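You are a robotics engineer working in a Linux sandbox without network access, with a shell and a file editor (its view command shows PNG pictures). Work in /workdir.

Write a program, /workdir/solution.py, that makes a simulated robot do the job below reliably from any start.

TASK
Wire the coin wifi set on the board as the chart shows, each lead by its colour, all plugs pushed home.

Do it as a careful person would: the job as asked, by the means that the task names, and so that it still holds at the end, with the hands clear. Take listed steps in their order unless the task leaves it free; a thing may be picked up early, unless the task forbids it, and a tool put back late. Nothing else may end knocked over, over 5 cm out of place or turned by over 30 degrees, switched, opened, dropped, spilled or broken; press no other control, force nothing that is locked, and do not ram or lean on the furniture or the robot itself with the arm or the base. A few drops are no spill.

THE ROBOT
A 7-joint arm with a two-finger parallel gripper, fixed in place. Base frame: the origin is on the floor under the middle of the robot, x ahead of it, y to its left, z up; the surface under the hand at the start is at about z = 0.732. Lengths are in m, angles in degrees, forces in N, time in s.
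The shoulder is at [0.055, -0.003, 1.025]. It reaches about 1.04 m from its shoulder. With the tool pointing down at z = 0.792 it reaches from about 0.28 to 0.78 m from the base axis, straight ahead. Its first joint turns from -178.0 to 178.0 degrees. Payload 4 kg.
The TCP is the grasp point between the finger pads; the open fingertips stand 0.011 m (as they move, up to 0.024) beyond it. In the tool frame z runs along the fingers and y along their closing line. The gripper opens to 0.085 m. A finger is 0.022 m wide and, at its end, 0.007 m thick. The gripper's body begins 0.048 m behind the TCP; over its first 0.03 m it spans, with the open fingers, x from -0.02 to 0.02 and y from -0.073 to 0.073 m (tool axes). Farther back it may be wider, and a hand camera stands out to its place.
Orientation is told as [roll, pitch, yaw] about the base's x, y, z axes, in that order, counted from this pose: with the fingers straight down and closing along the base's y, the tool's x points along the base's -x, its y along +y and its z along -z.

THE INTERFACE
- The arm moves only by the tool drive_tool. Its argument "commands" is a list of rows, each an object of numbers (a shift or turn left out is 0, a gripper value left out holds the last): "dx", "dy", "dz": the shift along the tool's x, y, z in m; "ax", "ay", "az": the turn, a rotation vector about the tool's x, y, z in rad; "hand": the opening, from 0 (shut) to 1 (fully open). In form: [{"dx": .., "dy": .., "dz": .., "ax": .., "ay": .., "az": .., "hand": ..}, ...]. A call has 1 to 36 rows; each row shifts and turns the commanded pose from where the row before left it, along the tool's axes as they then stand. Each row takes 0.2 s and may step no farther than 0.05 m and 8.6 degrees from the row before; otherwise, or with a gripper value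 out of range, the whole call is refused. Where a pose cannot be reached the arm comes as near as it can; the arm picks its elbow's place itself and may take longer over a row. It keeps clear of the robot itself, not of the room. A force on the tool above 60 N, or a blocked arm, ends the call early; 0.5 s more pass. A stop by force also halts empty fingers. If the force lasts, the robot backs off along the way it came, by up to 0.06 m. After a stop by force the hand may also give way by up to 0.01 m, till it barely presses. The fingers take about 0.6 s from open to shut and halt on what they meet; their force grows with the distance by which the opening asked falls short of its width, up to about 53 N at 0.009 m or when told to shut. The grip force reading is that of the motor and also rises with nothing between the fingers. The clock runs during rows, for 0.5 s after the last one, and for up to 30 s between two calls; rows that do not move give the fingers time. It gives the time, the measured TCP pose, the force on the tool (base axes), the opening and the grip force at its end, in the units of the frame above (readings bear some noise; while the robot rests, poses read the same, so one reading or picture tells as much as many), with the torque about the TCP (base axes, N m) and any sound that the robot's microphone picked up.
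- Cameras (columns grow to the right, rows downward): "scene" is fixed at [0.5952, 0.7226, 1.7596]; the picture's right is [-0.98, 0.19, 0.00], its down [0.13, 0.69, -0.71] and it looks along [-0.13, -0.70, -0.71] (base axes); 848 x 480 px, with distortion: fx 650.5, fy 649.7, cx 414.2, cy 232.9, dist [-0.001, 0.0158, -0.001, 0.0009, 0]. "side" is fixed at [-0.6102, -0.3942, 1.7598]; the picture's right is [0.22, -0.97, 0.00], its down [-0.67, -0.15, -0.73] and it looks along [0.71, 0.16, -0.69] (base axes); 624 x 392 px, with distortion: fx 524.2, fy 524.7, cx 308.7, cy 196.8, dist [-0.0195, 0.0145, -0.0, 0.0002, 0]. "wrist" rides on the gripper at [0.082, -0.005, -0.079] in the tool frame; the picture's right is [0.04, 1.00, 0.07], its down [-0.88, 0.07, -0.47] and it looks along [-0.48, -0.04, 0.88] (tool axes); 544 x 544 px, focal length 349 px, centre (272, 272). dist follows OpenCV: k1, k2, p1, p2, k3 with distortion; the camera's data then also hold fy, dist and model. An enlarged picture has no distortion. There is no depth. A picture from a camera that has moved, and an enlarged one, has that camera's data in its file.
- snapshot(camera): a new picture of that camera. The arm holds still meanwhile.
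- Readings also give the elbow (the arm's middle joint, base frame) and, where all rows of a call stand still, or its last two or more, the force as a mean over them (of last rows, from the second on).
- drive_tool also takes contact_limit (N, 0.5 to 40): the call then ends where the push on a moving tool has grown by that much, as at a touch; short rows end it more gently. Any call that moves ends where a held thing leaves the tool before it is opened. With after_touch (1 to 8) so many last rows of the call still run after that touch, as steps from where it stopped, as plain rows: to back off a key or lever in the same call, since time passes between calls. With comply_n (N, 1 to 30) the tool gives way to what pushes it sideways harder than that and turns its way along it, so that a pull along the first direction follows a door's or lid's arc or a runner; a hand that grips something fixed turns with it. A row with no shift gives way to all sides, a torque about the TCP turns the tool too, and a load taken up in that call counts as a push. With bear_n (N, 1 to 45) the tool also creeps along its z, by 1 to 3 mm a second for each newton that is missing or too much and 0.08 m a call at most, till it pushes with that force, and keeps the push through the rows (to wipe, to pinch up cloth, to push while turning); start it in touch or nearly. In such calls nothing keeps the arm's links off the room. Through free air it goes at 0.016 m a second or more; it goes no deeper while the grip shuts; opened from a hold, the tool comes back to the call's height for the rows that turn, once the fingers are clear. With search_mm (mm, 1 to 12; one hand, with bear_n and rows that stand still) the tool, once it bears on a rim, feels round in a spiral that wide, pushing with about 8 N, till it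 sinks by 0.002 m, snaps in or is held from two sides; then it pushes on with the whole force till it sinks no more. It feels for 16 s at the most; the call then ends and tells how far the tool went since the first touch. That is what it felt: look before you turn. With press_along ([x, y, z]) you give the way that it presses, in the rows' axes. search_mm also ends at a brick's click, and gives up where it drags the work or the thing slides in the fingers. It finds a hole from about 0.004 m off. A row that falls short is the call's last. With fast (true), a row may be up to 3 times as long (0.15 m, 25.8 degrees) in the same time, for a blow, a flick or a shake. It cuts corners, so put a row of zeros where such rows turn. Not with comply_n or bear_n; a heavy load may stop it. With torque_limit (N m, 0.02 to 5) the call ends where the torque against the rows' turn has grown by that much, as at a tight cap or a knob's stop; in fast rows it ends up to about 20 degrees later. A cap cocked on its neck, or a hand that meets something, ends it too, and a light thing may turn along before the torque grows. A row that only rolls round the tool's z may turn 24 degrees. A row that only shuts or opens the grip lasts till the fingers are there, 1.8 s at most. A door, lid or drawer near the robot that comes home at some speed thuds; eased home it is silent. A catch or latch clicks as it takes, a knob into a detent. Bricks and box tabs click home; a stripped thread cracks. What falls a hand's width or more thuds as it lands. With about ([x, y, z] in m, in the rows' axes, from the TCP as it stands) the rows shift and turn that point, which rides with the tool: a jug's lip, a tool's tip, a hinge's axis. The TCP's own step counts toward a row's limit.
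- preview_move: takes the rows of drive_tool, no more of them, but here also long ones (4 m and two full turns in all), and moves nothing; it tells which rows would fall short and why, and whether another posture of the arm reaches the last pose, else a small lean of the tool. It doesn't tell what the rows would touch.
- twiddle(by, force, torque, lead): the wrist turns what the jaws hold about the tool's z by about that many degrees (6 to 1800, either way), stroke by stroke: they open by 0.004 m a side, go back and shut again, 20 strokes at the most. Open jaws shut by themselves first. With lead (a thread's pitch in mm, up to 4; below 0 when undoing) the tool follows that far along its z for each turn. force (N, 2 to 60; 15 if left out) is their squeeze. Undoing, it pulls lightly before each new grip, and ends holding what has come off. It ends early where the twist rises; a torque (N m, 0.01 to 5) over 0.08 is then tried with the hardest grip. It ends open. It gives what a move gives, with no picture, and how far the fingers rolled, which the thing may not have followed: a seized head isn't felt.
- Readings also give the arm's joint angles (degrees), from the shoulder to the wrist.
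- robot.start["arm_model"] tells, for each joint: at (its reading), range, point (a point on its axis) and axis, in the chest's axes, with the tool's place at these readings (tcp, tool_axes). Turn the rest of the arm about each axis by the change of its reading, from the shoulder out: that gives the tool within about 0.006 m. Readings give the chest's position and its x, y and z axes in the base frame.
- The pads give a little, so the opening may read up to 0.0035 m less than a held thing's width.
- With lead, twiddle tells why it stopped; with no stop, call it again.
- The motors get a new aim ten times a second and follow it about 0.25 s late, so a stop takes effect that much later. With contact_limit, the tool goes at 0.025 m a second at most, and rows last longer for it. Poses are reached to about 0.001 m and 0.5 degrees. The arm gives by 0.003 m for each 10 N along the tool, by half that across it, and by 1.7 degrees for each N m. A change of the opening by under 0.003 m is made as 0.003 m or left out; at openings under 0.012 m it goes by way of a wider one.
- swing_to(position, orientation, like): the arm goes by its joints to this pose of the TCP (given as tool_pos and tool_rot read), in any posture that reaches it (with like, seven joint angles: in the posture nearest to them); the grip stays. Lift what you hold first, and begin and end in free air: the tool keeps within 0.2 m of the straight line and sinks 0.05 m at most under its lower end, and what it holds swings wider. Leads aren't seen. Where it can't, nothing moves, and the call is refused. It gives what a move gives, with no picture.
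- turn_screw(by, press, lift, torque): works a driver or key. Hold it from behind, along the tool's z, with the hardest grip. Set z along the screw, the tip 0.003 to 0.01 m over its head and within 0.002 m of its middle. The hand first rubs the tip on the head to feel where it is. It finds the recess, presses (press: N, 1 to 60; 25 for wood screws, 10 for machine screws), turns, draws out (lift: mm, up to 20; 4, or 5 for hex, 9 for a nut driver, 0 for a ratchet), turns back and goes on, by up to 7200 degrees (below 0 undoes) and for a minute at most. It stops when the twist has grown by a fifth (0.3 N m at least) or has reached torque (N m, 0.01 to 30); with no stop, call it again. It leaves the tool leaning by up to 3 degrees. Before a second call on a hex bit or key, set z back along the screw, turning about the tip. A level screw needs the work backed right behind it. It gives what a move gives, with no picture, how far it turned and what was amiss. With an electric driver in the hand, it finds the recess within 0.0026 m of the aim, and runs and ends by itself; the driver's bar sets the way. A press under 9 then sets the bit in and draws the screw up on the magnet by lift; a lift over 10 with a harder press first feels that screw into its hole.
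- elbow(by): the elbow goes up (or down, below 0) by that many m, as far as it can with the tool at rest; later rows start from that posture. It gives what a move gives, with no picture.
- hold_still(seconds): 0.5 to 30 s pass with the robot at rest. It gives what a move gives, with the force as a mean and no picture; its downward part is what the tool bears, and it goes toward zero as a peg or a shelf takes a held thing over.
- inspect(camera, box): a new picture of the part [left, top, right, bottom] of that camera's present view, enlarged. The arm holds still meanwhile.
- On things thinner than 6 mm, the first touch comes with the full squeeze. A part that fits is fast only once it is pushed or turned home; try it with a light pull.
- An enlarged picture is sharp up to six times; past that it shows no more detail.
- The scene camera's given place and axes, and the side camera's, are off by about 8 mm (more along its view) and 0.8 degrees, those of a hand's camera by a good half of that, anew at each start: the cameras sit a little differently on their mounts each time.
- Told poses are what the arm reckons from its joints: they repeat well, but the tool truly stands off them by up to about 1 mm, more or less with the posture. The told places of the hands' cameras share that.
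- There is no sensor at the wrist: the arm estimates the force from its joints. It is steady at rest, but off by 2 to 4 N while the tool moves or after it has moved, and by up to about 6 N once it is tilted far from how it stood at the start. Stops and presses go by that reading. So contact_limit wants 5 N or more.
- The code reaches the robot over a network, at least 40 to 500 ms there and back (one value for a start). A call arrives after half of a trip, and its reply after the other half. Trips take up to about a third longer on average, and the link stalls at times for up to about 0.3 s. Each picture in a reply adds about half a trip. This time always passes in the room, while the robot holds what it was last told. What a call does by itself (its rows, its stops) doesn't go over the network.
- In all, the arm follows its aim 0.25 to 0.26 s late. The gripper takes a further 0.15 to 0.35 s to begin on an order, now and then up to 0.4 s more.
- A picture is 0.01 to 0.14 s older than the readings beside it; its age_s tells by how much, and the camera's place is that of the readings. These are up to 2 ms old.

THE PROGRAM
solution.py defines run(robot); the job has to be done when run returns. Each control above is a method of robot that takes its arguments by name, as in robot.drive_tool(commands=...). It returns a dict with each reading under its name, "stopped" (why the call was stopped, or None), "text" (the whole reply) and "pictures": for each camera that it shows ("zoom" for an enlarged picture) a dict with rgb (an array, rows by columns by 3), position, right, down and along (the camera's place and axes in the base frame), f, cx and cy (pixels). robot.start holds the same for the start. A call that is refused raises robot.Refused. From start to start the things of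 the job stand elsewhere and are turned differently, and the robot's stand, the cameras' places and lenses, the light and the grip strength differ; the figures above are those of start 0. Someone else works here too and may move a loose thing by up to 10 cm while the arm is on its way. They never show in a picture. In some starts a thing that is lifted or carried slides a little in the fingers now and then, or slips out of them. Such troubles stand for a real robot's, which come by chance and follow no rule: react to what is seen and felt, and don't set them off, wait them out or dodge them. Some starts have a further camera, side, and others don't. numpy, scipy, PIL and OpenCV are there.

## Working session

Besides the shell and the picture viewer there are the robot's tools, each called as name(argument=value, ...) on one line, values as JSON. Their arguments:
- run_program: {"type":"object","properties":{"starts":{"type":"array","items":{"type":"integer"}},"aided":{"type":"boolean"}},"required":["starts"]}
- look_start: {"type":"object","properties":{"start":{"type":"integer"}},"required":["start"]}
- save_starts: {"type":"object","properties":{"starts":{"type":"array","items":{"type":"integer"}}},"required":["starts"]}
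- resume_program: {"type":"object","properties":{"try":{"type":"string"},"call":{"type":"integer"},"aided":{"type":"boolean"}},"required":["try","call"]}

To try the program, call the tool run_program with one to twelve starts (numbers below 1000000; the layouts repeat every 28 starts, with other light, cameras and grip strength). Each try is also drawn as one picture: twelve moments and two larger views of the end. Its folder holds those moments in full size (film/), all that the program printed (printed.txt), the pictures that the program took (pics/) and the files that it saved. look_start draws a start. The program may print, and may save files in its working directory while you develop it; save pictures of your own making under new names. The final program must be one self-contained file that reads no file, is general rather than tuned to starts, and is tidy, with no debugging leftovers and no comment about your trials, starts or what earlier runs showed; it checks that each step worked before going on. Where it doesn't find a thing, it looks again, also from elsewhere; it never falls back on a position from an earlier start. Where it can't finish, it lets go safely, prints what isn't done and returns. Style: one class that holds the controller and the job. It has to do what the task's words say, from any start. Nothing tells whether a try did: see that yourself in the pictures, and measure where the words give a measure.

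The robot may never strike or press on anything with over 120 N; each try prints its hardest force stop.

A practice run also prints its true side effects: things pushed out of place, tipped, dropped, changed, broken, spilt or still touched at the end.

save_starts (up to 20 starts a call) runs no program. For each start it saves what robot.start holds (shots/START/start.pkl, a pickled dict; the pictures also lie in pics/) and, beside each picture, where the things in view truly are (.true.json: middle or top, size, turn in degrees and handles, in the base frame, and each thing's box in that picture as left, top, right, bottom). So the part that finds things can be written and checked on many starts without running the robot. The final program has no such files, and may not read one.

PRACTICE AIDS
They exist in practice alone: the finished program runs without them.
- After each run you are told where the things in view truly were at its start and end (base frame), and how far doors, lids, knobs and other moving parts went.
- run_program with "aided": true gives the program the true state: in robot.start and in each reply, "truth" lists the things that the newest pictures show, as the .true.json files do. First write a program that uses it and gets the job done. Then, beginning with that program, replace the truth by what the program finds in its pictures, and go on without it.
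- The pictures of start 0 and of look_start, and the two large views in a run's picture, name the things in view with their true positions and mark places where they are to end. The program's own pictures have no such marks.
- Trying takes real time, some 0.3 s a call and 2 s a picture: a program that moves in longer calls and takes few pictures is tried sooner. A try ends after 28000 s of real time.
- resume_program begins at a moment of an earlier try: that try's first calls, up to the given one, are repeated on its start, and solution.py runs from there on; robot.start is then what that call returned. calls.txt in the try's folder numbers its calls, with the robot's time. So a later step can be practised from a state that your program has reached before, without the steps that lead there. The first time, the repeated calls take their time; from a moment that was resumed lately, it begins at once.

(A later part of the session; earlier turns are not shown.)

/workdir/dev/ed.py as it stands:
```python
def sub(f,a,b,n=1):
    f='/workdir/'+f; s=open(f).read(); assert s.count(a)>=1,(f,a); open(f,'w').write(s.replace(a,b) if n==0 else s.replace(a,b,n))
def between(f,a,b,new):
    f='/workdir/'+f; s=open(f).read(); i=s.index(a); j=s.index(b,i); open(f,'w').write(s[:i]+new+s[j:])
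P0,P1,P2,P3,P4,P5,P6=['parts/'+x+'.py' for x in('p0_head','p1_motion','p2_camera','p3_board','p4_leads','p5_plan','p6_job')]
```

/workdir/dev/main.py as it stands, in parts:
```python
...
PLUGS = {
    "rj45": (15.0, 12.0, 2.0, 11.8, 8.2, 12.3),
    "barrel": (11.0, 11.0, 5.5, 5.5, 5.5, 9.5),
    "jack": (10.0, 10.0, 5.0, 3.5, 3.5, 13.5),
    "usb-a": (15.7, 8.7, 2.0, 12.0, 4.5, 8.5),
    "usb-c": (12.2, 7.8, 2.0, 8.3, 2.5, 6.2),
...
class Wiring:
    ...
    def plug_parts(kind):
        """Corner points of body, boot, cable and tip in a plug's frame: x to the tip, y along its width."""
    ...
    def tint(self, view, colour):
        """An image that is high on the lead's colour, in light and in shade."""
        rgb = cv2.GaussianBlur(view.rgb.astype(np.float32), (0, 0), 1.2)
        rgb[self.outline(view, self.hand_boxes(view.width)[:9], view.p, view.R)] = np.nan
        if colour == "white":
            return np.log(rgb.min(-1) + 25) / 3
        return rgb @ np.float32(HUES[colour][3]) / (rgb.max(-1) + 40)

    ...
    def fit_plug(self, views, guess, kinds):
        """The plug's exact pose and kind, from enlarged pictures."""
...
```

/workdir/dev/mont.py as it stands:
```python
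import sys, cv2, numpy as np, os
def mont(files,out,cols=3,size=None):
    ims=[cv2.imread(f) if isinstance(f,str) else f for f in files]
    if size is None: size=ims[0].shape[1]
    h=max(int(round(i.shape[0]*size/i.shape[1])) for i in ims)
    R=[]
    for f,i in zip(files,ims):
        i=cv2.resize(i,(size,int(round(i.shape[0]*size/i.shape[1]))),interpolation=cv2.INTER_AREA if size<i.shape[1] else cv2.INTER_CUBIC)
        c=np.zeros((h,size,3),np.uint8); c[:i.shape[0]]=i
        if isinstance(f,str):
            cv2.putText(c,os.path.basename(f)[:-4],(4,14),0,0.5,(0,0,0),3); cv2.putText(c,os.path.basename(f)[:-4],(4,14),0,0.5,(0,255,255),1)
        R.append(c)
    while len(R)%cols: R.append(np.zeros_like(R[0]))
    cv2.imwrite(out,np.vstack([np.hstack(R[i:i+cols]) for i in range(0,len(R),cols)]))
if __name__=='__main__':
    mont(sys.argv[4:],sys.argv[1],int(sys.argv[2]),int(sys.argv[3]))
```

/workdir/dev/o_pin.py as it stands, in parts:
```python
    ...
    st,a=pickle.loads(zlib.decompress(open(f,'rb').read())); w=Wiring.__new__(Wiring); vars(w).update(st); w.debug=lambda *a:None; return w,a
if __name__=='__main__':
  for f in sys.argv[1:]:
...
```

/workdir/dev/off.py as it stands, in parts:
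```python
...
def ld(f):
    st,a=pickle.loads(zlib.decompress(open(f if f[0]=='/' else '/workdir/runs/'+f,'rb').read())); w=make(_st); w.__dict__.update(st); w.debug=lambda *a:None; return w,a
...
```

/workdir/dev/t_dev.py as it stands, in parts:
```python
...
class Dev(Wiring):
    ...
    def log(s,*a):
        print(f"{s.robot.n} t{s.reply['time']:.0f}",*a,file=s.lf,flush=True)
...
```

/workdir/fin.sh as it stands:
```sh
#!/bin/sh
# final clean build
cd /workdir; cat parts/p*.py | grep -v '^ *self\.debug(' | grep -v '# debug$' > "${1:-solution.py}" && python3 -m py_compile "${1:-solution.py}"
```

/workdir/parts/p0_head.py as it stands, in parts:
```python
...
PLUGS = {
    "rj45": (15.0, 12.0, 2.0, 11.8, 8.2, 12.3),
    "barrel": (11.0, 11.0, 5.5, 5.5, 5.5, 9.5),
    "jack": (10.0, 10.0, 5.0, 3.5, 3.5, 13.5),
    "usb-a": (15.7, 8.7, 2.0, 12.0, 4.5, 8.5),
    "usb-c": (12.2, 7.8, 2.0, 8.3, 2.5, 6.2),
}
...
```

run_program(starts=[84,89,101,85,86,96,99,104,94])

```text
start 84: the program ran to its end; ended at 2205 s after 1632 calls; force stops 0; side effects: none; picture: runs/021_start84/film.png
truly, at the start (base frame, m): blue lead middle [0.395, -0.275, 0.736]; blue plug middle [0.513, -0.084, 0.74], turned -23.0 degrees; blue plug middle [0.255, -0.452, 0.738], turned 146.0 degrees; red lead middle [0.546, -0.087, 0.735]; red plug middle [0.635, 0.011, 0.738], turned -42.0 degrees; red plug middle [0.458, -0.184, 0.738], turned 138.0 degrees; yellow lead middle [0.318, -0.443, 0.735]; yellow plug middle [0.329, -0.279, 0.739], turned 25.0 degrees; yellow plug middle [0.254, -0.607, 0.738], turned 159.0 degrees; orange lead middle [0.436, -0.103, 0.735]; orange plug middle [0.535, 0.027, 0.738], turned -8.0 degrees; orange plug middle [0.367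, -0.24, 0.738], turned -174.0 degrees; white lead middle [0.172, -0.357, 0.735]; white plug middle [0.282, -0.302, 0.737], turned -95.0 degrees; white plug middle [0.102, -0.462, 0.736], turned 154.0 degrees; green lead middle [0.427, 0.023, 0.736]
truly, at the end (base frame, m): blue lead middle [0.655, -0.167, 0.85]; blue plug middle [0.535, -0.251, 0.781], turned 59.0 degrees; blue plug middle [0.69, -0.026, 0.783], turned 57.0 degrees; red lead middle [0.67, -0.109, 0.846]; red plug middle [0.623, -0.139, 0.795], turned 80.0 degrees; red plug middle [0.656, -0.079, 0.785], turned 66.0 degrees; yellow lead middle [0.404, -0.493, 0.864]; yellow plug middle [0.435, -0.408, 0.782], turned 59.0 degrees; yellow plug middle [0.329, -0.569, 0.787], turned 56.0 degrees; orange lead middle [0.559, -0.322, 0.86]; orange plug middle [0.578, -0.208, 0.795], turned 28.0 degrees; orange plug middle [0.487, -0.415, 0.783], turned 112.0 degrees; white lead middle [0.606, -0.238, 0.847]; white plug middle [0.601, -0.173, 0.795], turned 59.0 degrees; white plug middle [0.569, -0.287, 0.785], turned 60.0 degrees; green lead middle [0.511, -0.326, 0.84]
seated 14

start 89: the program ran to its end; ended at 1836 s after 1047 calls; force stops 0; side effects: none; picture: runs/021_start89/film.png
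truly, at the start (base frame, m): blue lead middle [0.366, -0.461, 0.74]; blue plug middle [0.503, -0.282, 0.742], turned -31.0 degrees; blue plug middle [0.208, -0.623, 0.74], turned 132.0 degrees; red lead middle [0.509, -0.343, 0.74]; red plug middle [0.616, -0.33, 0.74], turned -43.0 degrees; red plug middle [0.386, -0.368, 0.74], turned 108.0 degrees; yellow lead middle [0.151, -0.622, 0.739]; yellow plug middle [0.255, -0.478, 0.74], turned -36.0 degrees; yellow plug middle [0.045, -0.765, 0.74], turned 141.0 degrees; orange lead middle [0.426, -0.316, 0.737]; orange plug middle [0.597, -0.251, 0.74], turned -75.0 degrees; orange plug middle [0.272, -0.41, 0.74], turned 125.0 degrees; white lead middle [0.102, -0.611, 0.737]; white plug middle [0.204, -0.535, 0.739], turned -43.0 degrees; white plug middle [-0.019, -0.655, 0.738], turned 105.0 degrees; green lead middle [0.448, -0.263, 0.738]
truly, at the end (base frame, m): blue lead middle [0.594, -0.479, 0.853]; blue plug middle [0.454, -0.515, 0.783], turned 38.0 degrees; blue plug middle [0.677, -0.356, 0.785], turned 38.0 degrees; red lead middle [0.612, -0.444, 0.831]; red plug middle [0.574, -0.439, 0.796], turned 21.0 degrees; red plug middle [0.627, -0.394, 0.787], turned 93.0 degrees; yellow lead middle [0.258, -0.7, 0.856]; yellow plug middle [0.307, -0.628, 0.783], turned 38.0 degrees; yellow plug middle [0.152, -0.744, 0.789], turned 37.0 degrees; orange lead middle [0.456, -0.586, 0.84]; orange plug middle [0.353, -0.652, 0.785], turned -149.0 degrees; orange plug middle [0.51, -0.489, 0.797], turned 54.0 degrees; white lead middle [0.533, -0.525, 0.839]; white plug middle [0.543, -0.464, 0.797], turned 38.0 degrees; white plug middle [0.473, -0.56, 0.786], turned 38.0 degrees; green lead middle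 [0.408, -0.577, 0.818]
seated 14

start 101: the program ran to its end; ended at 1819 s after 1098 calls; force stops 0; side effects: none; picture: runs/021_start101/film.png
truly, at the start (base frame, m): blue lead middle [0.509, -0.06, 0.738]; blue plug middle [0.49, 0.165, 0.741], turned 5.0 degrees; blue plug middle [0.527, -0.286, 0.741], turned -175.0 degrees; red lead middle [0.453, 0.12, 0.738]; red plug middle [0.417, 0.242, 0.74], turned 32.0 degrees; red plug middle [0.463, -0.01, 0.74], turned 179.0 degrees; yellow lead middle [0.409, -0.252, 0.738]; yellow plug middle [0.375, -0.078, 0.741], turned 12.0 degrees; yellow plug middle [0.425, -0.428, 0.741], turned 177.0 degrees; orange lead middle [0.356, 0.025, 0.738]; orange plug middle [0.417, 0.197, 0.74], turned -12.0 degrees; orange plug middle [0.329, -0.144, 0.74], turned -151.0 degrees; white lead middle [0.383, -0.314, 0.738]; white plug middle [0.372, -0.19, 0.739], turned 16.0 degrees; white plug middle [0.349, -0.437, 0.739], turned 157.0 degrees; green lead middle [0.369, 0.145, 0.738]
truly, at the end (base frame, m): blue lead middle [0.647, 0.09, 0.852]; blue plug middle [0.587, -0.042, 0.782], turned 88.0 degrees; blue plug middle [0.605, 0.231, 0.784], turned 89.0 degrees; red lead middle [0.631, 0.138, 0.849]; red plug middle [0.603, 0.17, 0.786], turned 83.0 degrees; red plug middle [0.604, 0.099, 0.795], turned 79.0 degrees; yellow lead middle [0.607, -0.308, 0.851]; yellow plug middle [0.581, -0.225, 0.782], turned 88.0 degrees; yellow plug middle [0.572, -0.419, 0.788], turned 88.0 degrees; orange lead middle [0.648, -0.091, 0.856]; orange plug middle [0.602, 0.02, 0.795], turned 63.0 degrees; orange plug middle [0.627, -0.206, 0.784], turned 103.0 degrees; white lead middle [0.64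, 0.006, 0.846]; white plug middle [0.603, 0.06, 0.795], turned 88.0 degrees; white plug middle [0.632, -0.056, 0.786], turned 89.0 degrees; green lead middle [0.612, -0.123, 0.833]
seated 14

start 85: the program ran to its end; ended at 2104 s after 1182 calls; force stops 0; side effects: none; picture: runs/021_start85/film.png
truly, at the start (base frame, m): blue lead middle [0.42, -0.287, 0.732]; blue plug middle [0.446, -0.098, 0.738], turned 32.0 degrees; blue plug middle [0.3, -0.469, 0.734], turned 152.0 degrees; red lead middle [0.493, -0.124, 0.733]; red plug middle [0.542, -0.005, 0.733], turned -35.0 degrees; red plug middle [0.498, -0.249, 0.741], turned -162.0 degrees; yellow lead middle [0.272, -0.558, 0.731]; yellow plug middle [0.364, -0.409, 0.734], turned -18.0 degrees; yellow plug middle [0.202, -0.719, 0.734], turned 164.0 degrees; orange lead middle [0.449, -0.159, 0.731]; orange plug middle [0.579, -0.027, 0.733], turned -43.0 degrees; orange plug middle [0.316, -0.287, 0.733], turned 137.0 degrees; white lead middle [0.19, -0.548, 0.731]; white plug middle [0.28, -0.458, 0.732], turned -58.0 degrees; white plug middle [0.16, -0.664, 0.732], turned -172.0 degrees; green lead middle [0.418, -0.159, 0.733]
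truly, at the end (base frame, m): blue lead middle [0.624, -0.248, 0.85]; blue plug middle [0.659, -0.116, 0.778], turned 58.0 degrees; blue plug middle [0.501, -0.339, 0.776], turned 56.0 degrees; red lead middle [0.629, -0.208, 0.846]; red plug middle [0.625, -0.167, 0.779], turned 30.0 degrees; red plug middle [0.59, -0.228, 0.789], turned 54.0 degrees; yellow lead middle [0.375, -0.58, 0.847]; yellow plug middle [0.292, -0.654, 0.781], turned 59.0 degrees; yellow plug middle [0.4, -0.493, 0.776], turned 57.0 degrees; orange lead middle [0.53, -0.415, 0.845]; orange plug middle [0.546, -0.294, 0.789], turned 32.0 degrees; orange plug middle [0.451, -0.501, 0.777], turned 89.0 degrees; white lead middle [0.575, -0.327, 0.838]; white plug middle [0.568, -0.261, 0.789], turned 59.0 degrees; white plug middle [0.534, -0.375, 0.779], turned 57.0 degrees; green lead middle [0.472, -0.424, 0.838]
seated 14

start 86: the program ran to its end; ended at 1564 s after 1054 calls; force stops 0; side effects: none; picture: runs/021_start86/film.png
truly, at the start (base frame, m): blue lead middle [0.554, -0.256, 0.731]; blue plug middle [0.667, -0.063, 0.735], turned -30.0 degrees; blue plug middle [0.422, -0.438, 0.735], turned 144.0 degrees; red lead middle [0.638, -0.207, 0.732]; red plug middle [0.675, -0.091, 0.734], turned -16.0 degrees; red plug middle [0.564, -0.312, 0.734], turned 138.0 degrees; yellow lead middle [0.409, -0.455, 0.733]; yellow plug middle [0.539, -0.344, 0.735], turned -73.0 degrees; yellow plug middle [0.331, -0.61, 0.735], turned 159.0 degrees; orange lead middle [0.526, -0.172, 0.731]; orange plug middle [0.632, -0.021, 0.734], turned -37.0 degrees; orange plug middle [0.405, -0.312, 0.734], turned 144.0 degrees; white lead middle [0.294, -0.526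, 0.731]; white plug middle [0.335, -0.402, 0.733], turned -23.0 degrees; white plug middle [0.252, -0.644, 0.733], turned 135.0 degrees; green lead middle [0.571, -0.11, 0.735]
truly, at the end (base frame, m): blue lead middle [0.757, -0.266, 0.844]; blue plug middle [0.628, -0.337, 0.776], turned 52.0 degrees; blue plug middle [0.805, -0.128, 0.778], turned 51.0 degrees; red lead middle [0.775, -0.216, 0.838]; red plug middle [0.767, -0.176, 0.78], turned 56.0 degrees; red plug middle [0.726, -0.234, 0.789], turned 57.0 degrees; yellow lead middle [0.482, -0.565, 0.851]; yellow plug middle [0.515, -0.481, 0.776], turned 52.0 degrees; yellow plug middle [0.393, -0.632, 0.782], turned 52.0 degrees; orange lead middle [0.657, -0.403, 0.842]; orange plug middle [0.564, -0.493, 0.778], turned 117.0 degrees; orange plug middle [0.678, -0.295, 0.789], turned 32.0 degrees; white lead middle [0.704, -0.327, 0.838]; white plug middle [0.702, -0.265, 0.79], turned 51.0 degrees; white plug middle [0.657, -0.375, 0.779], turned 52.0 degrees; green lead middle [0.602, -0.416, 0.825]
seated 14

start 96: the program ran to its end; ended at 1819 s after 1192 calls; force stops 0; side effects: none; picture: runs/021_start96/film.png
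truly, at the start (base frame, m): blue lead middle [0.497, -0.044, 0.731]; blue plug middle [0.562, 0.162, 0.734], turned -29.0 degrees; blue plug middle [0.44, -0.26, 0.734], turned 171.0 degrees; red lead middle [0.479, 0.028, 0.731]; red plug middle [0.46, 0.154, 0.733], turned -17.0 degrees; red plug middle [0.516, -0.099, 0.733], turned -169.0 degrees; yellow lead middle [0.394, -0.309, 0.73]; yellow plug middle [0.423, -0.137, 0.734], turned -3.0 degrees; yellow plug middle [0.358, -0.482, 0.734], turned 173.0 degrees; orange lead middle [0.39, 0.016, 0.73]; orange plug middle [0.432, 0.195, 0.733], turned -4.0 degrees; orange plug middle [0.343, -0.163, 0.733], turned 170.0 degrees; white lead middle [0.39, -0.378, 0.732]; white plug middle [0.369, -0.249, 0.733], turned -1.0 degrees; white plug middle [0.409, -0.507, 0.732], turned -174.0 degrees; green lead middle [0.385, 0.107, 0.731]
truly, at the end (base frame, m): blue lead middle [0.642, 0.017, 0.852]; blue plug middle [0.568, -0.092, 0.777], turned 76.0 degrees; blue plug middle [0.643, 0.17, 0.779], turned 77.0 degrees; red lead middle [0.655, 0.077, 0.827]; red plug middle [0.628, 0.108, 0.78], turned 82.0 degrees; red plug middle [0.615, 0.042, 0.79], turned 136.0 degrees; yellow lead middle [0.525, -0.364, 0.857]; yellow plug middle [0.523, -0.273, 0.777], turned 76.0 degrees; yellow plug middle [0.475, -0.46, 0.783], turned 77.0 degrees; orange lead middle [0.619, -0.153, 0.852]; orange plug middle [0.595, -0.038, 0.79], turned 48.0 degrees; orange plug middle [0.575, -0.264, 0.778], turned 100.0 degrees; white lead middle [0.63, -0.052, 0.831]; white plug middle [0.605, 0.002, 0.791], turned 78.0 degrees; white plug middle [0.612, -0.116, 0.78], turned -104.0 degrees; green lead middle [0.573, -0.173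, 0.818]
seated 14

start 99: the program ran to its end; ended at 1855 s after 1298 calls; force stops 0; side effects: none; picture: runs/021_start99/film.png
truly, at the start (base frame, m): blue lead middle [0.47, -0.25, 0.729]; blue plug middle [0.571, -0.061, 0.731], turned -12.0 degrees; blue plug middle [0.296, -0.382, 0.731], turned 114.0 degrees; red lead middle [0.629, -0.067, 0.728]; red plug middle [0.678, 0.043, 0.73], turned 12.0 degrees; red plug middle [0.565, -0.18, 0.73], turned 157.0 degrees; yellow lead middle [0.436, -0.245, 0.73]; yellow plug middle [0.458, -0.076, 0.732], turned 2.0 degrees; yellow plug middle [0.354, -0.4, 0.731], turned 144.0 degrees; orange lead middle [0.532, -0.032, 0.729]; orange plug middle [0.617, 0.13, 0.731], turned -43.0 degrees; orange plug middle [0.41, -0.137, 0.73], turned 83.0 degrees; white lead middle [0.444, -0.336, 0.728]; white plug middle [0.533, -0.241, 0.729], turned -45.0 degrees; white plug middle [0.377, -0.444, 0.729], turned 158.0 degrees; green lead middle [0.56, 0.028, 0.728]
truly, at the end (base frame, m): blue lead middle [0.735, -0.122, 0.854]; blue plug middle [0.776, 0.014, 0.776], turned 57.0 degrees; blue plug middle [0.62, -0.21, 0.774], turned 57.0 degrees; red lead middle [0.744, -0.085, 0.846]; red plug middle [0.742, -0.04, 0.778], turned 33.0 degrees; red plug middle [0.708, -0.099, 0.788], turned -27.0 degrees; yellow lead middle [0.494, -0.466, 0.841]; yellow plug middle [0.518, -0.366, 0.774], turned 57.0 degrees; yellow plug middle [0.411, -0.528, 0.78], turned 57.0 degrees; orange lead middle [0.653, -0.278, 0.832]; orange plug middle [0.57, -0.374, 0.777], turned -173.0 degrees; orange plug middle [0.663, -0.168, 0.788], turned 52.0 degrees; white lead middle [0.697, -0.195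, 0.831]; white plug middle [0.686, -0.133, 0.788], turned 59.0 degrees; white plug middle [0.653, -0.247, 0.777], turned 59.0 degrees; green lead middle [0.598, -0.291, 0.83]
seated 14

start 104: the program ran to its end; ended at 1771 s after 1134 calls; force stops 0; side effects: none; picture: runs/021_start104/film.png
truly, at the start (base frame, m): blue lead middle [0.534, -0.359, 0.735]; blue plug middle [0.693, -0.204, 0.731], turned -47.0 degrees; blue plug middle [0.439, -0.541, 0.77], turned 178.0 degrees; red lead middle [0.553, -0.319, 0.728]; red plug middle [0.615, -0.203, 0.73], turned -29.0 degrees; red plug middle [0.493, -0.435, 0.73], turned 151.0 degrees; yellow lead middle [0.319, -0.528, 0.728]; yellow plug middle [0.433, -0.393, 0.731], turned -48.0 degrees; yellow plug middle [0.2, -0.659, 0.731], turned 127.0 degrees; orange lead middle [0.548, -0.274, 0.728]; orange plug middle [0.635, -0.12, 0.73], turned -35.0 degrees; orange plug middle [0.404, -0.361, 0.73], turned 82.0 degrees; white lead middle [0.311, -0.515, 0.729]; white plug middle [0.437, -0.48, 0.73], turned -76.0 degrees; white plug middle [0.191, -0.561, 0.729], turned 115.0 degrees; green lead middle [0.455, -0.154, 0.726]
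truly, at the end (base frame, m): blue lead middle [0.665, -0.419, 0.838]; blue plug middle [0.526, -0.47, 0.773], turned 43.0 degrees; blue plug middle [0.732, -0.29, 0.774], turned 43.0 degrees; red lead middle [0.684, -0.372, 0.842]; red plug middle [0.688, -0.331, 0.776], turned 38.0 degrees; red plug middle [0.639, -0.383, 0.785], turned 60.0 degrees; yellow lead middle [0.347, -0.672, 0.848]; yellow plug middle [0.393, -0.596, 0.773], turned 45.0 degrees; yellow plug middle [0.25, -0.727, 0.778], turned 42.0 degrees; orange lead middle [0.546, -0.536, 0.834]; orange plug middle [0.44, -0.615, 0.774], turned 109.0 degrees; orange plug middle [0.581, -0.437, 0.785], turned 46.0 degrees; white lead middle [0.603, -0.47, 0.832]; white plug middle [0.61, -0.409, 0.786], turned 45.0 degrees; white plug middle [0.549, -0.512, 0.776], turned 46.0 degrees; green lead middle [0.484, -0.542, 0.825]
seated 14

start 94: the program ran to its end; ended at 1864 s after 1347 calls; force stops 0; side effects: none; picture: runs/021_start94/film.png
truly, at the start (base frame, m): blue lead middle [0.573, 0.104, 0.741]; blue plug middle [0.559, 0.314, 0.744], turned 26.0 degrees; blue plug middle [0.606, -0.109, 0.744], turned -170.0 degrees; red lead middle [0.599, 0.273, 0.741]; red plug middle [0.574, 0.402, 0.744], turned 11.0 degrees; red plug middle [0.624, 0.144, 0.744], turned -169.0 degrees; yellow lead middle [0.651, -0.149, 0.741]; yellow plug middle [0.643, 0.027, 0.744], turned -4.0 degrees; yellow plug middle [0.697, -0.318, 0.744], turned -158.0 degrees; orange lead middle [0.465, 0.164, 0.741]; orange plug middle [0.408, 0.329, 0.744], turned 34.0 degrees; orange plug middle [0.439, -0.013, 0.744], turned 163.0 degrees; white lead middle [0.562, -0.157, 0.741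]; white plug middle [0.53, -0.033, 0.743], turned -4.0 degrees; white plug middle [0.604, -0.276, 0.742], turned 174.0 degrees; green lead middle [0.496, 0.252, 0.742]
truly, at the end (base frame, m): blue lead middle [0.688, 0.286, 0.869]; blue plug middle [0.633, 0.411, 0.789], turned 101.0 degrees; blue plug middle [0.673, 0.14, 0.787], turned 101.0 degrees; red lead middle [0.68, 0.327, 0.847]; red plug middle [0.644, 0.349, 0.79], turned 28.0 degrees; red plug middle [0.66, 0.282, 0.8], turned -159.0 degrees; yellow lead middle [0.75, -0.112, 0.85]; yellow plug middle [0.706, -0.042, 0.787], turned 102.0 degrees; yellow plug middle [0.739, -0.232, 0.792], turned 102.0 degrees; orange lead middle [0.739, 0.117, 0.854]; orange plug middle [0.749, -0.012, 0.788], turned -162.0 degrees; orange plug middle [0.675, 0.202, 0.8], turned 90.0 degrees; white lead middle [0.717, 0.202, 0.847]; white plug middle [0.667, 0.242, 0.8], turned 102.0 degrees; white plug middle [0.721, 0.137, 0.79], turned 103.0 degrees; green lead middle [0.714, 0.064, 0.826]
seated 14
```

```bash
cd /workdir && mkdir -p old/v6 && cp parts/* old/v6/ && ./sm 021
```

```text
101: WH WH RE RE OR OR GR tug@554 gr:noin@561 GR PU PU YE YE BL bl:awk@994 BL check 1098 t1818 END 14 wall 1958 cpu 125
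104: WH WH RE RE OR or:grip@421 OR GR stop@619 GR2 PU PU YE YE BL bl:awk@1029 BL check 1134 t1770 END 14 wall 1941 cpu 112
84: WH wh:grip@170 wh:grip@207 wh:grip@248 wh:grip@300 wh:grip@340 wh:noin@421 wh:grip@468 RE2 RE OR OR PU PU YE YE wh:grip@1033 wh:grip@1074 wh:grip@1115 wh:noin@1182 WH5 GR2 GR BL bl:awk@1526 BL check 1632 t2205 END 14 wall 2319 cpu 159
85: WH5 WH2 RE RE OR or:awk@473 OR GR gr:awk@678 GR PU PU YE YE BL BL check 1182 t2103 END 14 wall 2134 cpu 98
86: WH WH RE RE OR OR GR GR PU PU YE YE BL bl:awk@942 BL check 1054 t1564 END 14 wall 1775 cpu 118
89: WH WH RE RE OR OR GR GR PU pu:noin@685 PU2 YE YE BL BL check 1047 t1835 END 14 wall 1952 cpu 85
94: WH WH5 re:awk@282 re:awk@355 RE RE OR OR GR GR PU PU ye:awk@960 YE YE BL tug@1233 bl:slip@1236 BL check 1347 t1863 END 14 wall 2082 cpu 114
96: tug@106 tug@108 wh:caught@113 wh:awk@171 WH WH RE RE OR OR GR GR PU PU2 YE YE BL bl:awk@1086 BL check 1192 t1818 END 14 wall 1990 cpu 129
99: WH wh:noin@322 WH RE RE2 OR OR GR GR5 PU PU YE ye:awk@1077 YE BL BL check 1298 t1855 END 14 wall 2094 cpu 122
```

```bash
cd /workdir && ./lg 021_start84 130 470 170 | grep -v "survey\|heard\|wiggle" | sed 's/top \[.*//' ; ./lg 021_start84 1000 1290 170 | grep -v "survey\|heard" | sed 's/top \[.*//'
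```

```text
131 SEATED white
153 measure white usb-c [0.1 -117.4 9 ] yaw -58 pitch -28 roll -1 fit 0.62 
154 plan controller 5V 39 cost 1.06 slant 57 clutter 0.7 open 21 room 11.2 rolls [31.8 -3.3] swerve 0 n 24 cam B yz -0.01
163 pre 0.38 [0.1 -0 0 ]
168 grip w 14.1 gap 12.2 dp [-0 0.3 -0.3] [-0.1 -1.8 0.2]
170 SETBACK white the plug is not properly in the fingers
192 measure white usb-c [0.2 -117.6 9.4] yaw -58 pitch -28 roll -2 fit 0.56 
193 plan controller 5V 48 cost 1.48 slant 45 clutter 0.9 open 21 room 9.6 rolls [33.1 -3.3] swerve 0 n 23 cam B yz -0.04
200 pre 0.34 [0 -0.3 0 ]
205 grip w 14.1 gap 12.2 dp [-0.1 1 0.1] [-1.5 -1.4 2.4]
207 SETBACK white the plug is not properly in the fingers
229 measure white usb-c [0.3 -117.3 9.3] yaw -61 pitch -25 roll -5 fit 0.57 
230 plan controller 5V 44 cost 2.42 slant 54 clutter 0.0 open 21 room 9.3 rolls [-148.5 -183.3] swerve 0 n 22 cam A yz 0.08
240 pre 0.50 [0.4 -0.1 0 ]
246 grip w 14.1 gap 12.2 dp [0 -0.2 -0.3] [0 -0.8 2.5]
248 SETBACK white the plug is not properly in the fingers
271 measure white usb-c [-0 -117.7 9.8] yaw -61 pitch -25 roll 0 fit 0.50 
280 measure white usb-c [0.3 -117.3 8.8] yaw -61 pitch -25 roll -3 fit 0.58 
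281 plan controller 5V 41 cost 3.10 slant 42 clutter 0.2 open 21 room 7.9 rolls [-149.4 -183.3] swerve 0 n 22 cam A yz 0.06
291 pre 0.46 [0.4 -0.4 0 ]
298 grip w 13.5 gap 12.2 dp [0 0.2 0.4] [0.4 -2.2 1.5]
300 SETBACK white the plug is not properly in the fingers
323 measure white usb-c [0.6 -117.6 8.5] yaw -61 pitch -25 roll -5 fit 0.57 
324 plan controller 5V 25 cost 3.65 slant 48 clutter 0.5 open 21 room 7.7 rolls [31.9 -3.3] swerve 0 n 23 cam B yz -0.09
331 pre 0.30 [0 -0.2 0 ]
338 grip w 14.1 gap 12.2 dp [0.2 0.4 -0.4] [-0.2 -2.4 -0.7]
340 SETBACK white the plug is not properly in the fingers
362 measure white usb-c [0.1 -117.5 9.6] yaw -61 pitch -26 roll 2 fit 0.56 
371 measure white usb-c [0.2 -117.7 8.8] yaw -61 pitch -25 roll 6 fit 0.60 
372 plan controller 5V 25 cost 3.57 slant 60 clutter 0.0 open 23 room 4.9 rolls [35.8 18.8] swerve 21 n 21 cam B yz -0.23
381 pre 0.48 [0.2 -0.3 0 ]
386 grip w 14.4 gap 14.2 dp [0.7 0.2 0.6] [-2.2 -1.4 0.3]
390 hand 0.45 w 14.4 [0.2 0.1 0.5] [-0 -0.1 0.1] [-70 60 -34 128 20 -48 33.] [-1.5 0.1 -2 ]
400 press -1.3:1 -1.1:7 -1.1:12 
411 press 0.2:4 0.2:8 0.3:13 
421 SETBACK white the plug did not go in
443 measure white usb-c [-185.7 -142.9 11.8] yaw -133 pitch -80 roll 6 fit 0.33 
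452 measure white usb-c [0.8 -111.1 13.2] yaw -63 pitch -25 roll -44 fit 0.53 
453 plan controller 5V 36 cost 4.89 slant 60 clutter 0.0 open 21 room 9.3 rolls [19.3 88.9] swerve 90 n 28 cam B yz 0.24
460 pre 0.29 [0.1 -0 0.1]
466 grip w 14.4 gap 12.3 dp [0.2 0.2 0.5] [0.4 -0.5 0.2]
468 SETBACK white the plug is not properly in the fingers
1017 measure white usb-c [-0.2 -111.7 13.6] yaw -65 pitch -24 roll -42 fit 0.57 
1018 plan controller 5V 13 cost 2.29 slant 48 clutter 0.4 open 23 room 12.4 rolls [24.8 88.8] swerve 90 n 26 cam B yz 0.00
1027 pre 0.24 [-0 -0.3 -0.3]
1031 grip w 13.2 gap 14.0 dp [0.6 0.4 0 ] [0.7 -3.5 1.5]
1031 rolled 42.426508860229376
1033 SETBACK white the plug is not properly in the fingers
1055 measure white usb-c [0.2 -111.7 13.7] yaw -65 pitch -24 roll -41 fit 0.61 
1056 plan controller 5V 14 cost 3.02 slant 45 clutter 0.7 open 22 room 8.2 rolls [15.2 88.7] swerve 90 n 28 cam B yz 0.24
1065 pre 0.27 [-0 -0.1 -0.2]
1072 grip w 14.4 gap 12.7 dp [-0.1 0.8 0.1] [-0.4 -2.4 -0.9]
1074 SETBACK white the plug is not properly in the fingers
1096 measure white usb-c [0.2 -111.6 13.6] yaw -65 pitch -24 roll -43 fit 0.61 
1097 plan controller 5V 15 cost 4.05 slant 42 clutter 1.0 open 19 room 4.9 rolls [4.9 88.7] swerve 90 n 30 cam B yz 0.46
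1106 pre 0.24 [0 0 0.1]
1113 grip w 14.1 gap 10.2 dp [-0.1 -0.1 0.4] [-1.1 -1.6 1.3]
1115 SETBACK white the plug is not properly in the fingers
1137 measure white usb-c [0.8 -110.7 11.7] yaw -64 pitch -26 roll -14 fit 0.59 
1146 measure white usb-c [1.5 -110.6 13.3] yaw -64 pitch -24 roll -41 fit 0.63 
1147 plan controller 5V 13 cost 4.89 slant 48 clutter 0.5 open 23 room 12.1 rolls [25.8 88.8] swerve 90 n 26 cam B yz 0.00
1153 pre 0.27 [0 -0.3 -0.2]
1160 grip w 12.9 gap 14.1 dp [0 0.4 0.2] [-1.6 -3.2 2.3]
1160 rolled 90.0
1165 hand 0.42 w 12.9 [-0.1 0.3 -0.9] [-0 0.2 -0 ] [-3 48 34 129 19 -42 -36.] [-0.2 -1.8 2 ]
1175 press -2.5:4 -2.7:8 -2.7:13 
1182 SETBACK white the plug did not go in
1204 measure white usb-c [1.3 -105.1 10.6] yaw -63 pitch -29 roll -16 fit 0.60 
1205 plan controller 5V 8 cost 2.28 slant 60 clutter 0.0 open 21 room 8.7 rolls [36.9 -3.3] swerve 0 n 23 cam B yz -0.27
1214 pre 0.64 [0 -0.4 0 ]
1221 grip w 12.9 gap 12.2 dp [-0.5 0.4 -0.1] [-0.4 -2.6 0.5]
1225 hand 0.39 w 12.9 [0 0.3 -0.1] [-0 -0 0.] [-30 53 -5 134 -7 -67 4.] [-1.7 -0.5 2.7]
1235 press -1.6:2 -1.6:7 -1.5:12 
1248 press 0.0:5 0.2:10 0.4:11 0.4:16 
1257 press -0.5:4 -0.4:8 
1268 press -0.1:5 -0.2:8 -0.1:13 
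1281 wiggle 17
1286 press 0.6:2 1.3:4 2.1:9 2.3:13 2.9:16 2.9:20 6.6:17 6.7:20 
1289 SEATED white
```

```bash
cd /workdir && ./lg 021_start99 130 380 190 | grep -v "survey\|heard" | sed 's/top \[.*//' ; echo; ./lg 021_start104 570 650 190 | grep -v "survey\|heard"| sed 's/top \[.*//'; echo;  ./lg 021_start101 520 562 190 | grep -v "survey\|heard"| sed 's/top \[.*//'; echo;  ./lg 021_start89 640 690 190 | grep -v "survey\|heard"| sed 's/top \[.*//'; echo; ./lg 021_start96 80 115 190 | grep -v "survey\|heard"
```

```text
151 measure white usb-a [-105.8 -141.9 11.7] yaw -93 pitch -24 roll 20 fit 0.63 
152 plan supply 5V 42 cost 1.24 slant 60 clutter 0.0 open 27 room 6.8 rolls [-18 16.5] swerve 37 n 21 cam B yz -0.24
161 pre 0.78 [-0.4 -0.1 -0.1]
168 grip w 18.4 gap 17.8 dp [-0.2 0.1 0.1] [1.1 -0.4 0.2]
172 hand 0.19 w 18.0 [-0 -0.1 -0 ] [0 -0.1 0 ] [-50 60 -37 120 13 -42 34.] [2.1 0.9 -0.7]
185 press 0.5:0 0.5:5 0.8:8 0.9:14 0.9:16 0.9:21 
193 press -0.2:5 -0.1:10 
202 press 0.0:2 0.0:6 -0.0:9 0.2:13 
213 wiggle 17
217 press 0.6:1 1.0:4 1.1:9 1.1:14 1.1:18 1.3:21 
230 press -0.1:2 -0.0:7 -0.0:10 -0.0:15 
242 press 0.2:-1 0.2:3 0.1:8 0.1:12 
251 press -0.3:4 -0.3:7 -0.3:10 
261 press -0.1:3 -0.1:8 -0.3:11 
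273 wiggle 17
277 press 0.8:5 0.9:8 1.3:12 1.3:15 1.4:19 1.3:23 
291 press 0.7:3 0.8:7 0.7:11 0.6:14 0.6:19 
303 press 0.2:3 0.2:8 0.3:11 
316 press 0.5:5 0.5:8 0.5:11 0.5:15 
322 SETBACK white the plug did not go in
344 measure white usb-a [-106.1 -135.2 14.6] yaw -64 pitch -33 roll 16 fit 0.66 
345 plan supply 5V 55 cost 1.64 slant 45 clutter 0.4 open 27 room 14.4 rolls [4.6 -1.8] swerve 19 n 19 cam B yz 0.00
354 pre 0.46 [-0.1 0.1 -0.1]
361 grip w 18.0 gap 17.7 dp [-0.8 -0.4 -0.2] [-1.4 0.3 0.8]
365 hand 0.40 w 18.0 [-0.1 -0.3 -0.3] [0 -1.1 -0 ] [-23 45 -17 115 -24 -27 28.] [1.5 0.4 0 ]
377 wiggle 17

575 measure green rj45 [48.3 -64.7 35 ] yaw 173 pitch -64 roll -25 fit 0.69 
576 plan injector DATA 54 cost 1.13 slant 45 clutter 0.0 open 23 room 11.7 rolls [-23.3 10.9] swerve 0 n 22 cam B yz -0.42
585 pre 0.82 [0 0.3 -0.6]
592 grip w 14.0 gap 14.2 dp [-0.1 -0.1 -0 ] [3.2 -0.1 -2.5]
596 hand 0.43 w 14.0 [0.1 0.2 -0.4] [0 0 -0.] [-82 51 -29 107 -15 -18 41.] [2 -0.2 -0.8]
608 wiggle 17
612 wiggle 25
615 wiggle 33
619 STOP drive_tool  1: the arm was blocked (hand on something outside) [-83.7, 55.4, -30.2, 110.0, -7.7, -27.7, 37.2]
631 press 0.6:0 2.2:5 5.1:6 5.1:8 5.5:11 6.1:14 6.1:18 6.0:21 6.0:25 6.1:28 6.8:31 6.8:35 6.8:38 6.8:41 6.9:44 
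646 wiggle 17

522 pre 0.87 [0.1 0.1 -0.3]
529 grip w 11.2 gap 18.1 dp [0.3 -0.2 -0.1] [0.1 1.9 -2.7]
529 rolled 57.80981775661078
535 hand 0.41 w 11.2 [-0.1 0.1 1.1] [0 -0 -0.] [33 63 45 88 15 47 -108.] [-0.5 1.1 -3.8]
544 press -3.7:6 -3.7:11 
554 TUG [82.2 -41.1 79.9] [-1.7 0 -3.9]  1: the force on the tool changed by as much as was asked; the commanded pos
561 SETBACK green the plug did not go in

640 measure purple jack [237.8 -171.2 6.5] yaw -60 pitch -5 roll 8 fit 0.86 
641 plan coin PULSE 71 cost 0.70 slant 63 clutter 0.4 open 19 room 1.4 rolls [56 23.6] swerve 0 n 27 cam B yz 0.14
650 pre 0.94 [-0.7 -0.5 -0 ]
656 grip w 9.7 gap 9.8 dp [0.7 0.2 -0.3] [-0.7 0.7 -0.9]
661 elbow [-129.1, 83.2, -71.1, 104.7, -23.4, -25.2, 100.8] [-122.6, 70.0, -53.1, 104.9, 12.1, -22.6, 51.4]
662 hand 0.24 w 9.7 [0.1 0.4 0.1] [0 -0.1 0 ] [-123 70 -53 105 12 -23 51.] [2 -0.2 -3.2]
671 press -3.7:5 -3.9:10 
685 SETBACK purple the plug did not go in

88 measure white usb-a [158.9 -186.4 5 ] yaw -167 pitch -2 roll -2 fit 0.58 
89 plan supply 5V 17 cost 1.91 slant 51 clutter 1.7 open 25 room 1.1 rolls [-49.6 -14.7] swerve 0 n 46 cam B yz -0.04
98 pre 0.80 [-0.3 0.3 0 ]
104 grip w 16.1 gap 15.7 dp [-0.4 0.4 0.4] [1.5 0.3 0.4]
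106 TUG [172.2 -184.4 43.1] [1.8 9.2 4.1]  1: the force on the tool changed by as much as was asked; the commanded pos
108 TUG [173.6 -183.1 55.4] [0.8 -0 0.2]  2: the force on the tool changed by as much as was asked; the commanded pos
113 SETBACK white the lead was caught on the way
```

```bash
cd /workdir/runs; python3 - <<'E'
import cv2,numpy as np
rows=[]
for r,m,p in [('021_start84','0153','0163'),('021_start84','1017','1027'),('021_start99','0151','0161'),('017_start66','0147',None)]:
    import glob
    f=glob.glob(f'{r}/{m}_measure.jpg') or sorted(glob.glob(f'{r}/01[45]*_measure.jpg'))
    im=cv2.imread(f[0]); t=[cv2.resize(im[172:372,544*k+172:544*k+372],(400,400),interpolation=cv2.INTER_CUBIC) for k in range(3)]
    pf=f'{r}/{p}_pre.jpg' if p else sorted(glob.glob(f'{r}/015*_pre.jpg'))[0]
    t.append(cv2.resize(cv2.imread(pf)[132:412,132:412],(400,400),interpolation=cv2.INTER_CUBIC)); rows.append(np.hstack(t))
cv2.imwrite('/tmp/m.png',np.vstack(rows))
E
```

```text
(no output)
```

View /tmp/m.png

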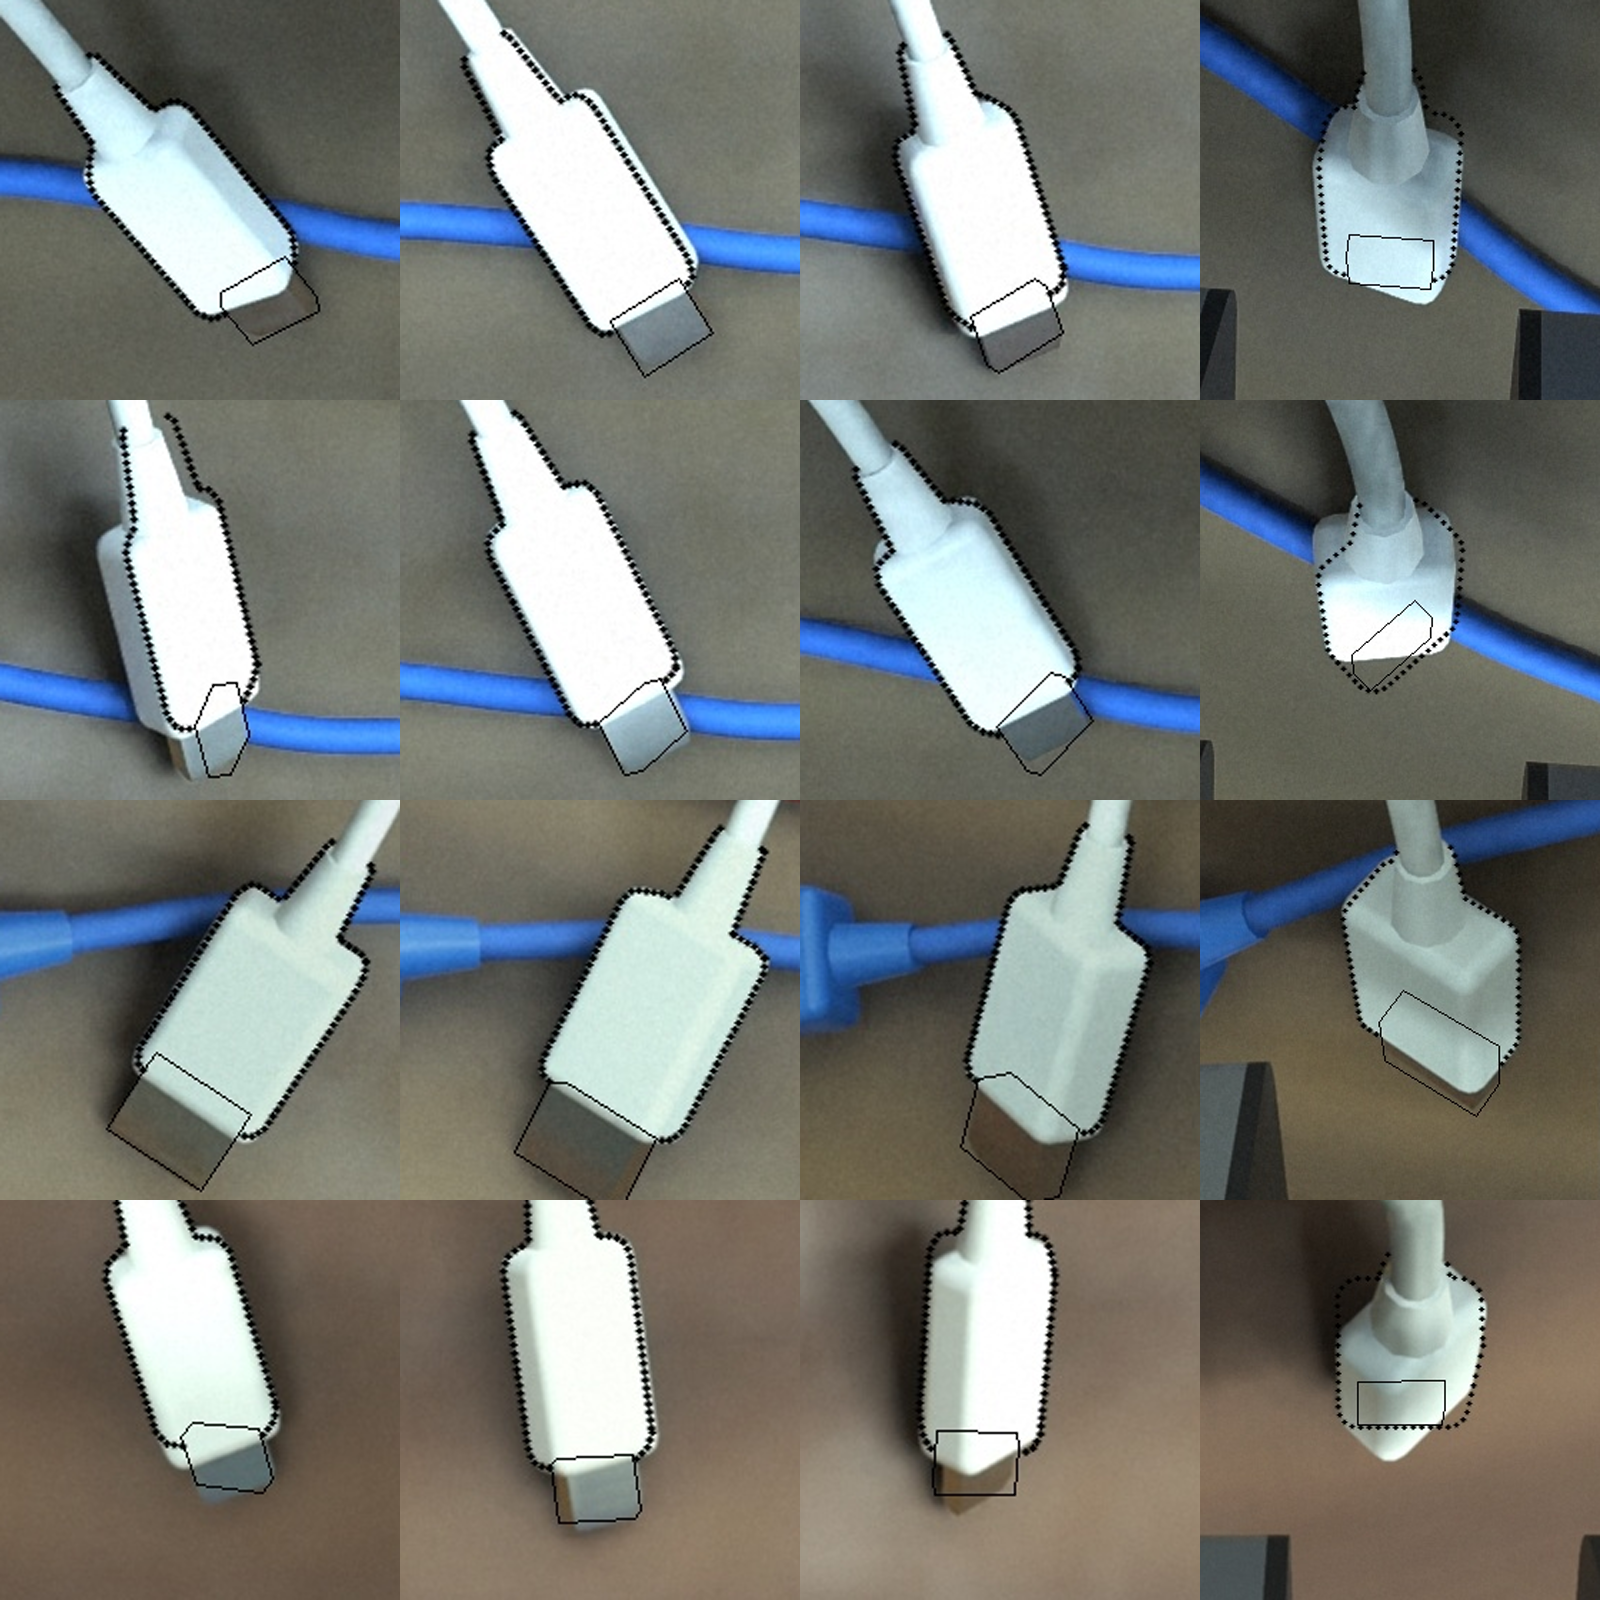

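```bash
cd /workdir && nproc && cat > dev/o_dim.py <<'E'
from off import *
import main,multiprocessing as mp
cv2.setNumThreads(1)
def collect():
    out=[]
    for f in sorted(glob.glob('/workdir/runs/01[57]_*/log.txt')+glob.glob('/workdir/runs/02[01]_*/log.txt')):
        k={}
        for l in open(f):
            w=l.split()
            if len(w)>4 and w[2]=='measure' and float(l.split('fit ')[1].split()[0])>0.48:
                k[w[4]]=k.get(w[4],0)+1
                if k[w[4]]<=2: out.append((w[4],f.replace('log.txt',f'{int(w[0]):04d}_measure.pkz')))
    return out
def job(a):
    kind,f,grid=a; w,(V,p)=ld(f); res=[]; base=main.PLUGS[kind]; T={id(v):w.tint(v,p.colour) for v in V}; w.tint=lambda v,c:T[id(v)]
    for g in grid:
        main.PLUGS[kind]=tuple(g[:3])+base[3:]; w.shapes[kind]=w.plug_parts(kind)
        q=w.fit_plug(V,p,[kind]); res.append((q.fit,np.degrees(np.arctan(q.axes[2,1]/q.axes[2,2]))))
    main.PLUGS[kind]=base
    return res
if __name__=='__main__':
    kind=sys.argv[1]; grid=list(itertools.product(*eval(sys.argv[2])))
    F=[f for k,f in collect() if k==kind][::int(sys.argv[3])]; print(len(F))
    R=np.array(mp.Pool(os.cpu_count()).map(job,[(kind,f,grid) for f in F]))
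    m=R[...,0].mean(0)
    for i in np.argsort(-m)[:10]: print(grid[i],round(m[i],3))
    print('first',grid[0],m[0])
E
cd dev && time python3 o_dim.py usb-c "[(12.2,12.6,13),(7.8,8.4,9.0,9.6),(2,1.4)]" 2
```

```text
2
20
(12.2, 7.8, 1.4) 0.702
(12.6, 8.4, 2) 0.701
(12.6, 7.8, 2) 0.697
(12.2, 9.0, 2) 0.688
(12.2, 8.4, 1.4) 0.679
(12.2, 8.4, 2) 0.672
(13, 7.8, 2) 0.67
(12.6, 7.8, 1.4) 0.667
(12.6, 9.0, 2) 0.664
(12.2, 9.6, 2) 0.655
first (12.2, 7.8, 2) 0.622548422403297
real	0m30.418s
user	0m53.176s
sys	0m0.299s
```

```bash
cd /workdir/dev && python3 o_dim.py usb-c "[(12.1,12.3,12.5,12.7),(7.8,8.1,8.4),(1.8,1.5,1.2,0.9)]" 1 | head -8; python3 o_dim.py usb-a "[(15.7,16,16.3),(8.7,9,9.3),(2,1.7,1.4)]" 1 | sed -n '1,6p;$p'; python3 o_dim.py rj45 "[(15,14.8,15.2),(12,11.8,12.2),(2,2.3,1.7)]" 2| sed -n '1,6p;$p'
```

```text
39
(12.5, 8.1, 1.8) 0.725
(12.5, 7.8, 1.8) 0.724
(12.3, 7.8, 1.5) 0.724
(12.3, 8.4, 1.8) 0.721
(12.7, 7.8, 1.8) 0.72
(12.3, 8.1, 1.5) 0.718
(12.5, 7.8, 1.5) 0.716
39
(16, 9, 2) 0.693
(16, 8.7, 1.7) 0.69
(15.7, 9.3, 1.7) 0.688
(15.7, 8.7, 1.4) 0.686
(16, 9.3, 2) 0.685
first (15.7, 8.7, 2) 0.6232392411784006
33
(15, 11.8, 1.7) 0.808
(15, 12, 1.7) 0.807
(14.8, 12.2, 1.7) 0.805
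(15, 12.2, 2) 0.803
(14.8, 12, 1.7) 0.8
first (15, 12, 2) 0.7994801442842906
```

```bash
cd /workdir/dev && python3 - <<'E'
from ed import *
sub(P0,'"rj45": (15.0, 12.0, 2.0,','"rj45": (15.0, 12.0, 1.8,')
sub(P0,'"usb-a": (15.7, 8.7, 2.0,','"usb-a": (16.0, 9.0, 1.9,')
sub(P0,'"usb-c": (12.2, 7.8, 2.0,','"usb-c": (12.5, 8.0, 1.8,')
E
ls ../runs/021_start84/pics | sed -n '150,156p'; cat ../runs/021_start84/pics/$(ls ../runs/021_start84/pics | grep json | sed -n 80p); echo; grep -n "inspect\|snapshot" ../runs/021_start84/calls.txt | sed -n '1,3p;76,80p'; ls ../runs/021_start84/pics | head -12
```

```text
1103_zoom.png
1104_zoom.json
1104_zoom.png
1107_zoom.json
1107_zoom.png
1110_zoom.json
1110_zoom.png
{"position": [0.5584, -0.2523, 0.8422], "right": [-0.1322, -0.9637, 0.2322], "down": [-0.6821, 0.2584, 0.6842], "along": [-0.7193, -0.068, -0.6914], "f": 1150.4, "cx": 400.8, "cy": 174.7, "age_s": 0.04}
4:4 11.6 s snapshot
7:7 16.4 s snapshot
8:8 16.5 s inspect
220:220 278.5 s inspect
223:223 282.5 s inspect
226:226 285.7 s inspect
229:229 287.8 s inspect
240:240 302.1 s inspect
000_scene.json
000_scene.png
000_side.json
000_side.png
000_wrist.json
000_wrist.png
005_wrist.json
005_wrist.png
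009_wrist.json
009_wrist.png
010_zoom.json
010_zoom.png
```

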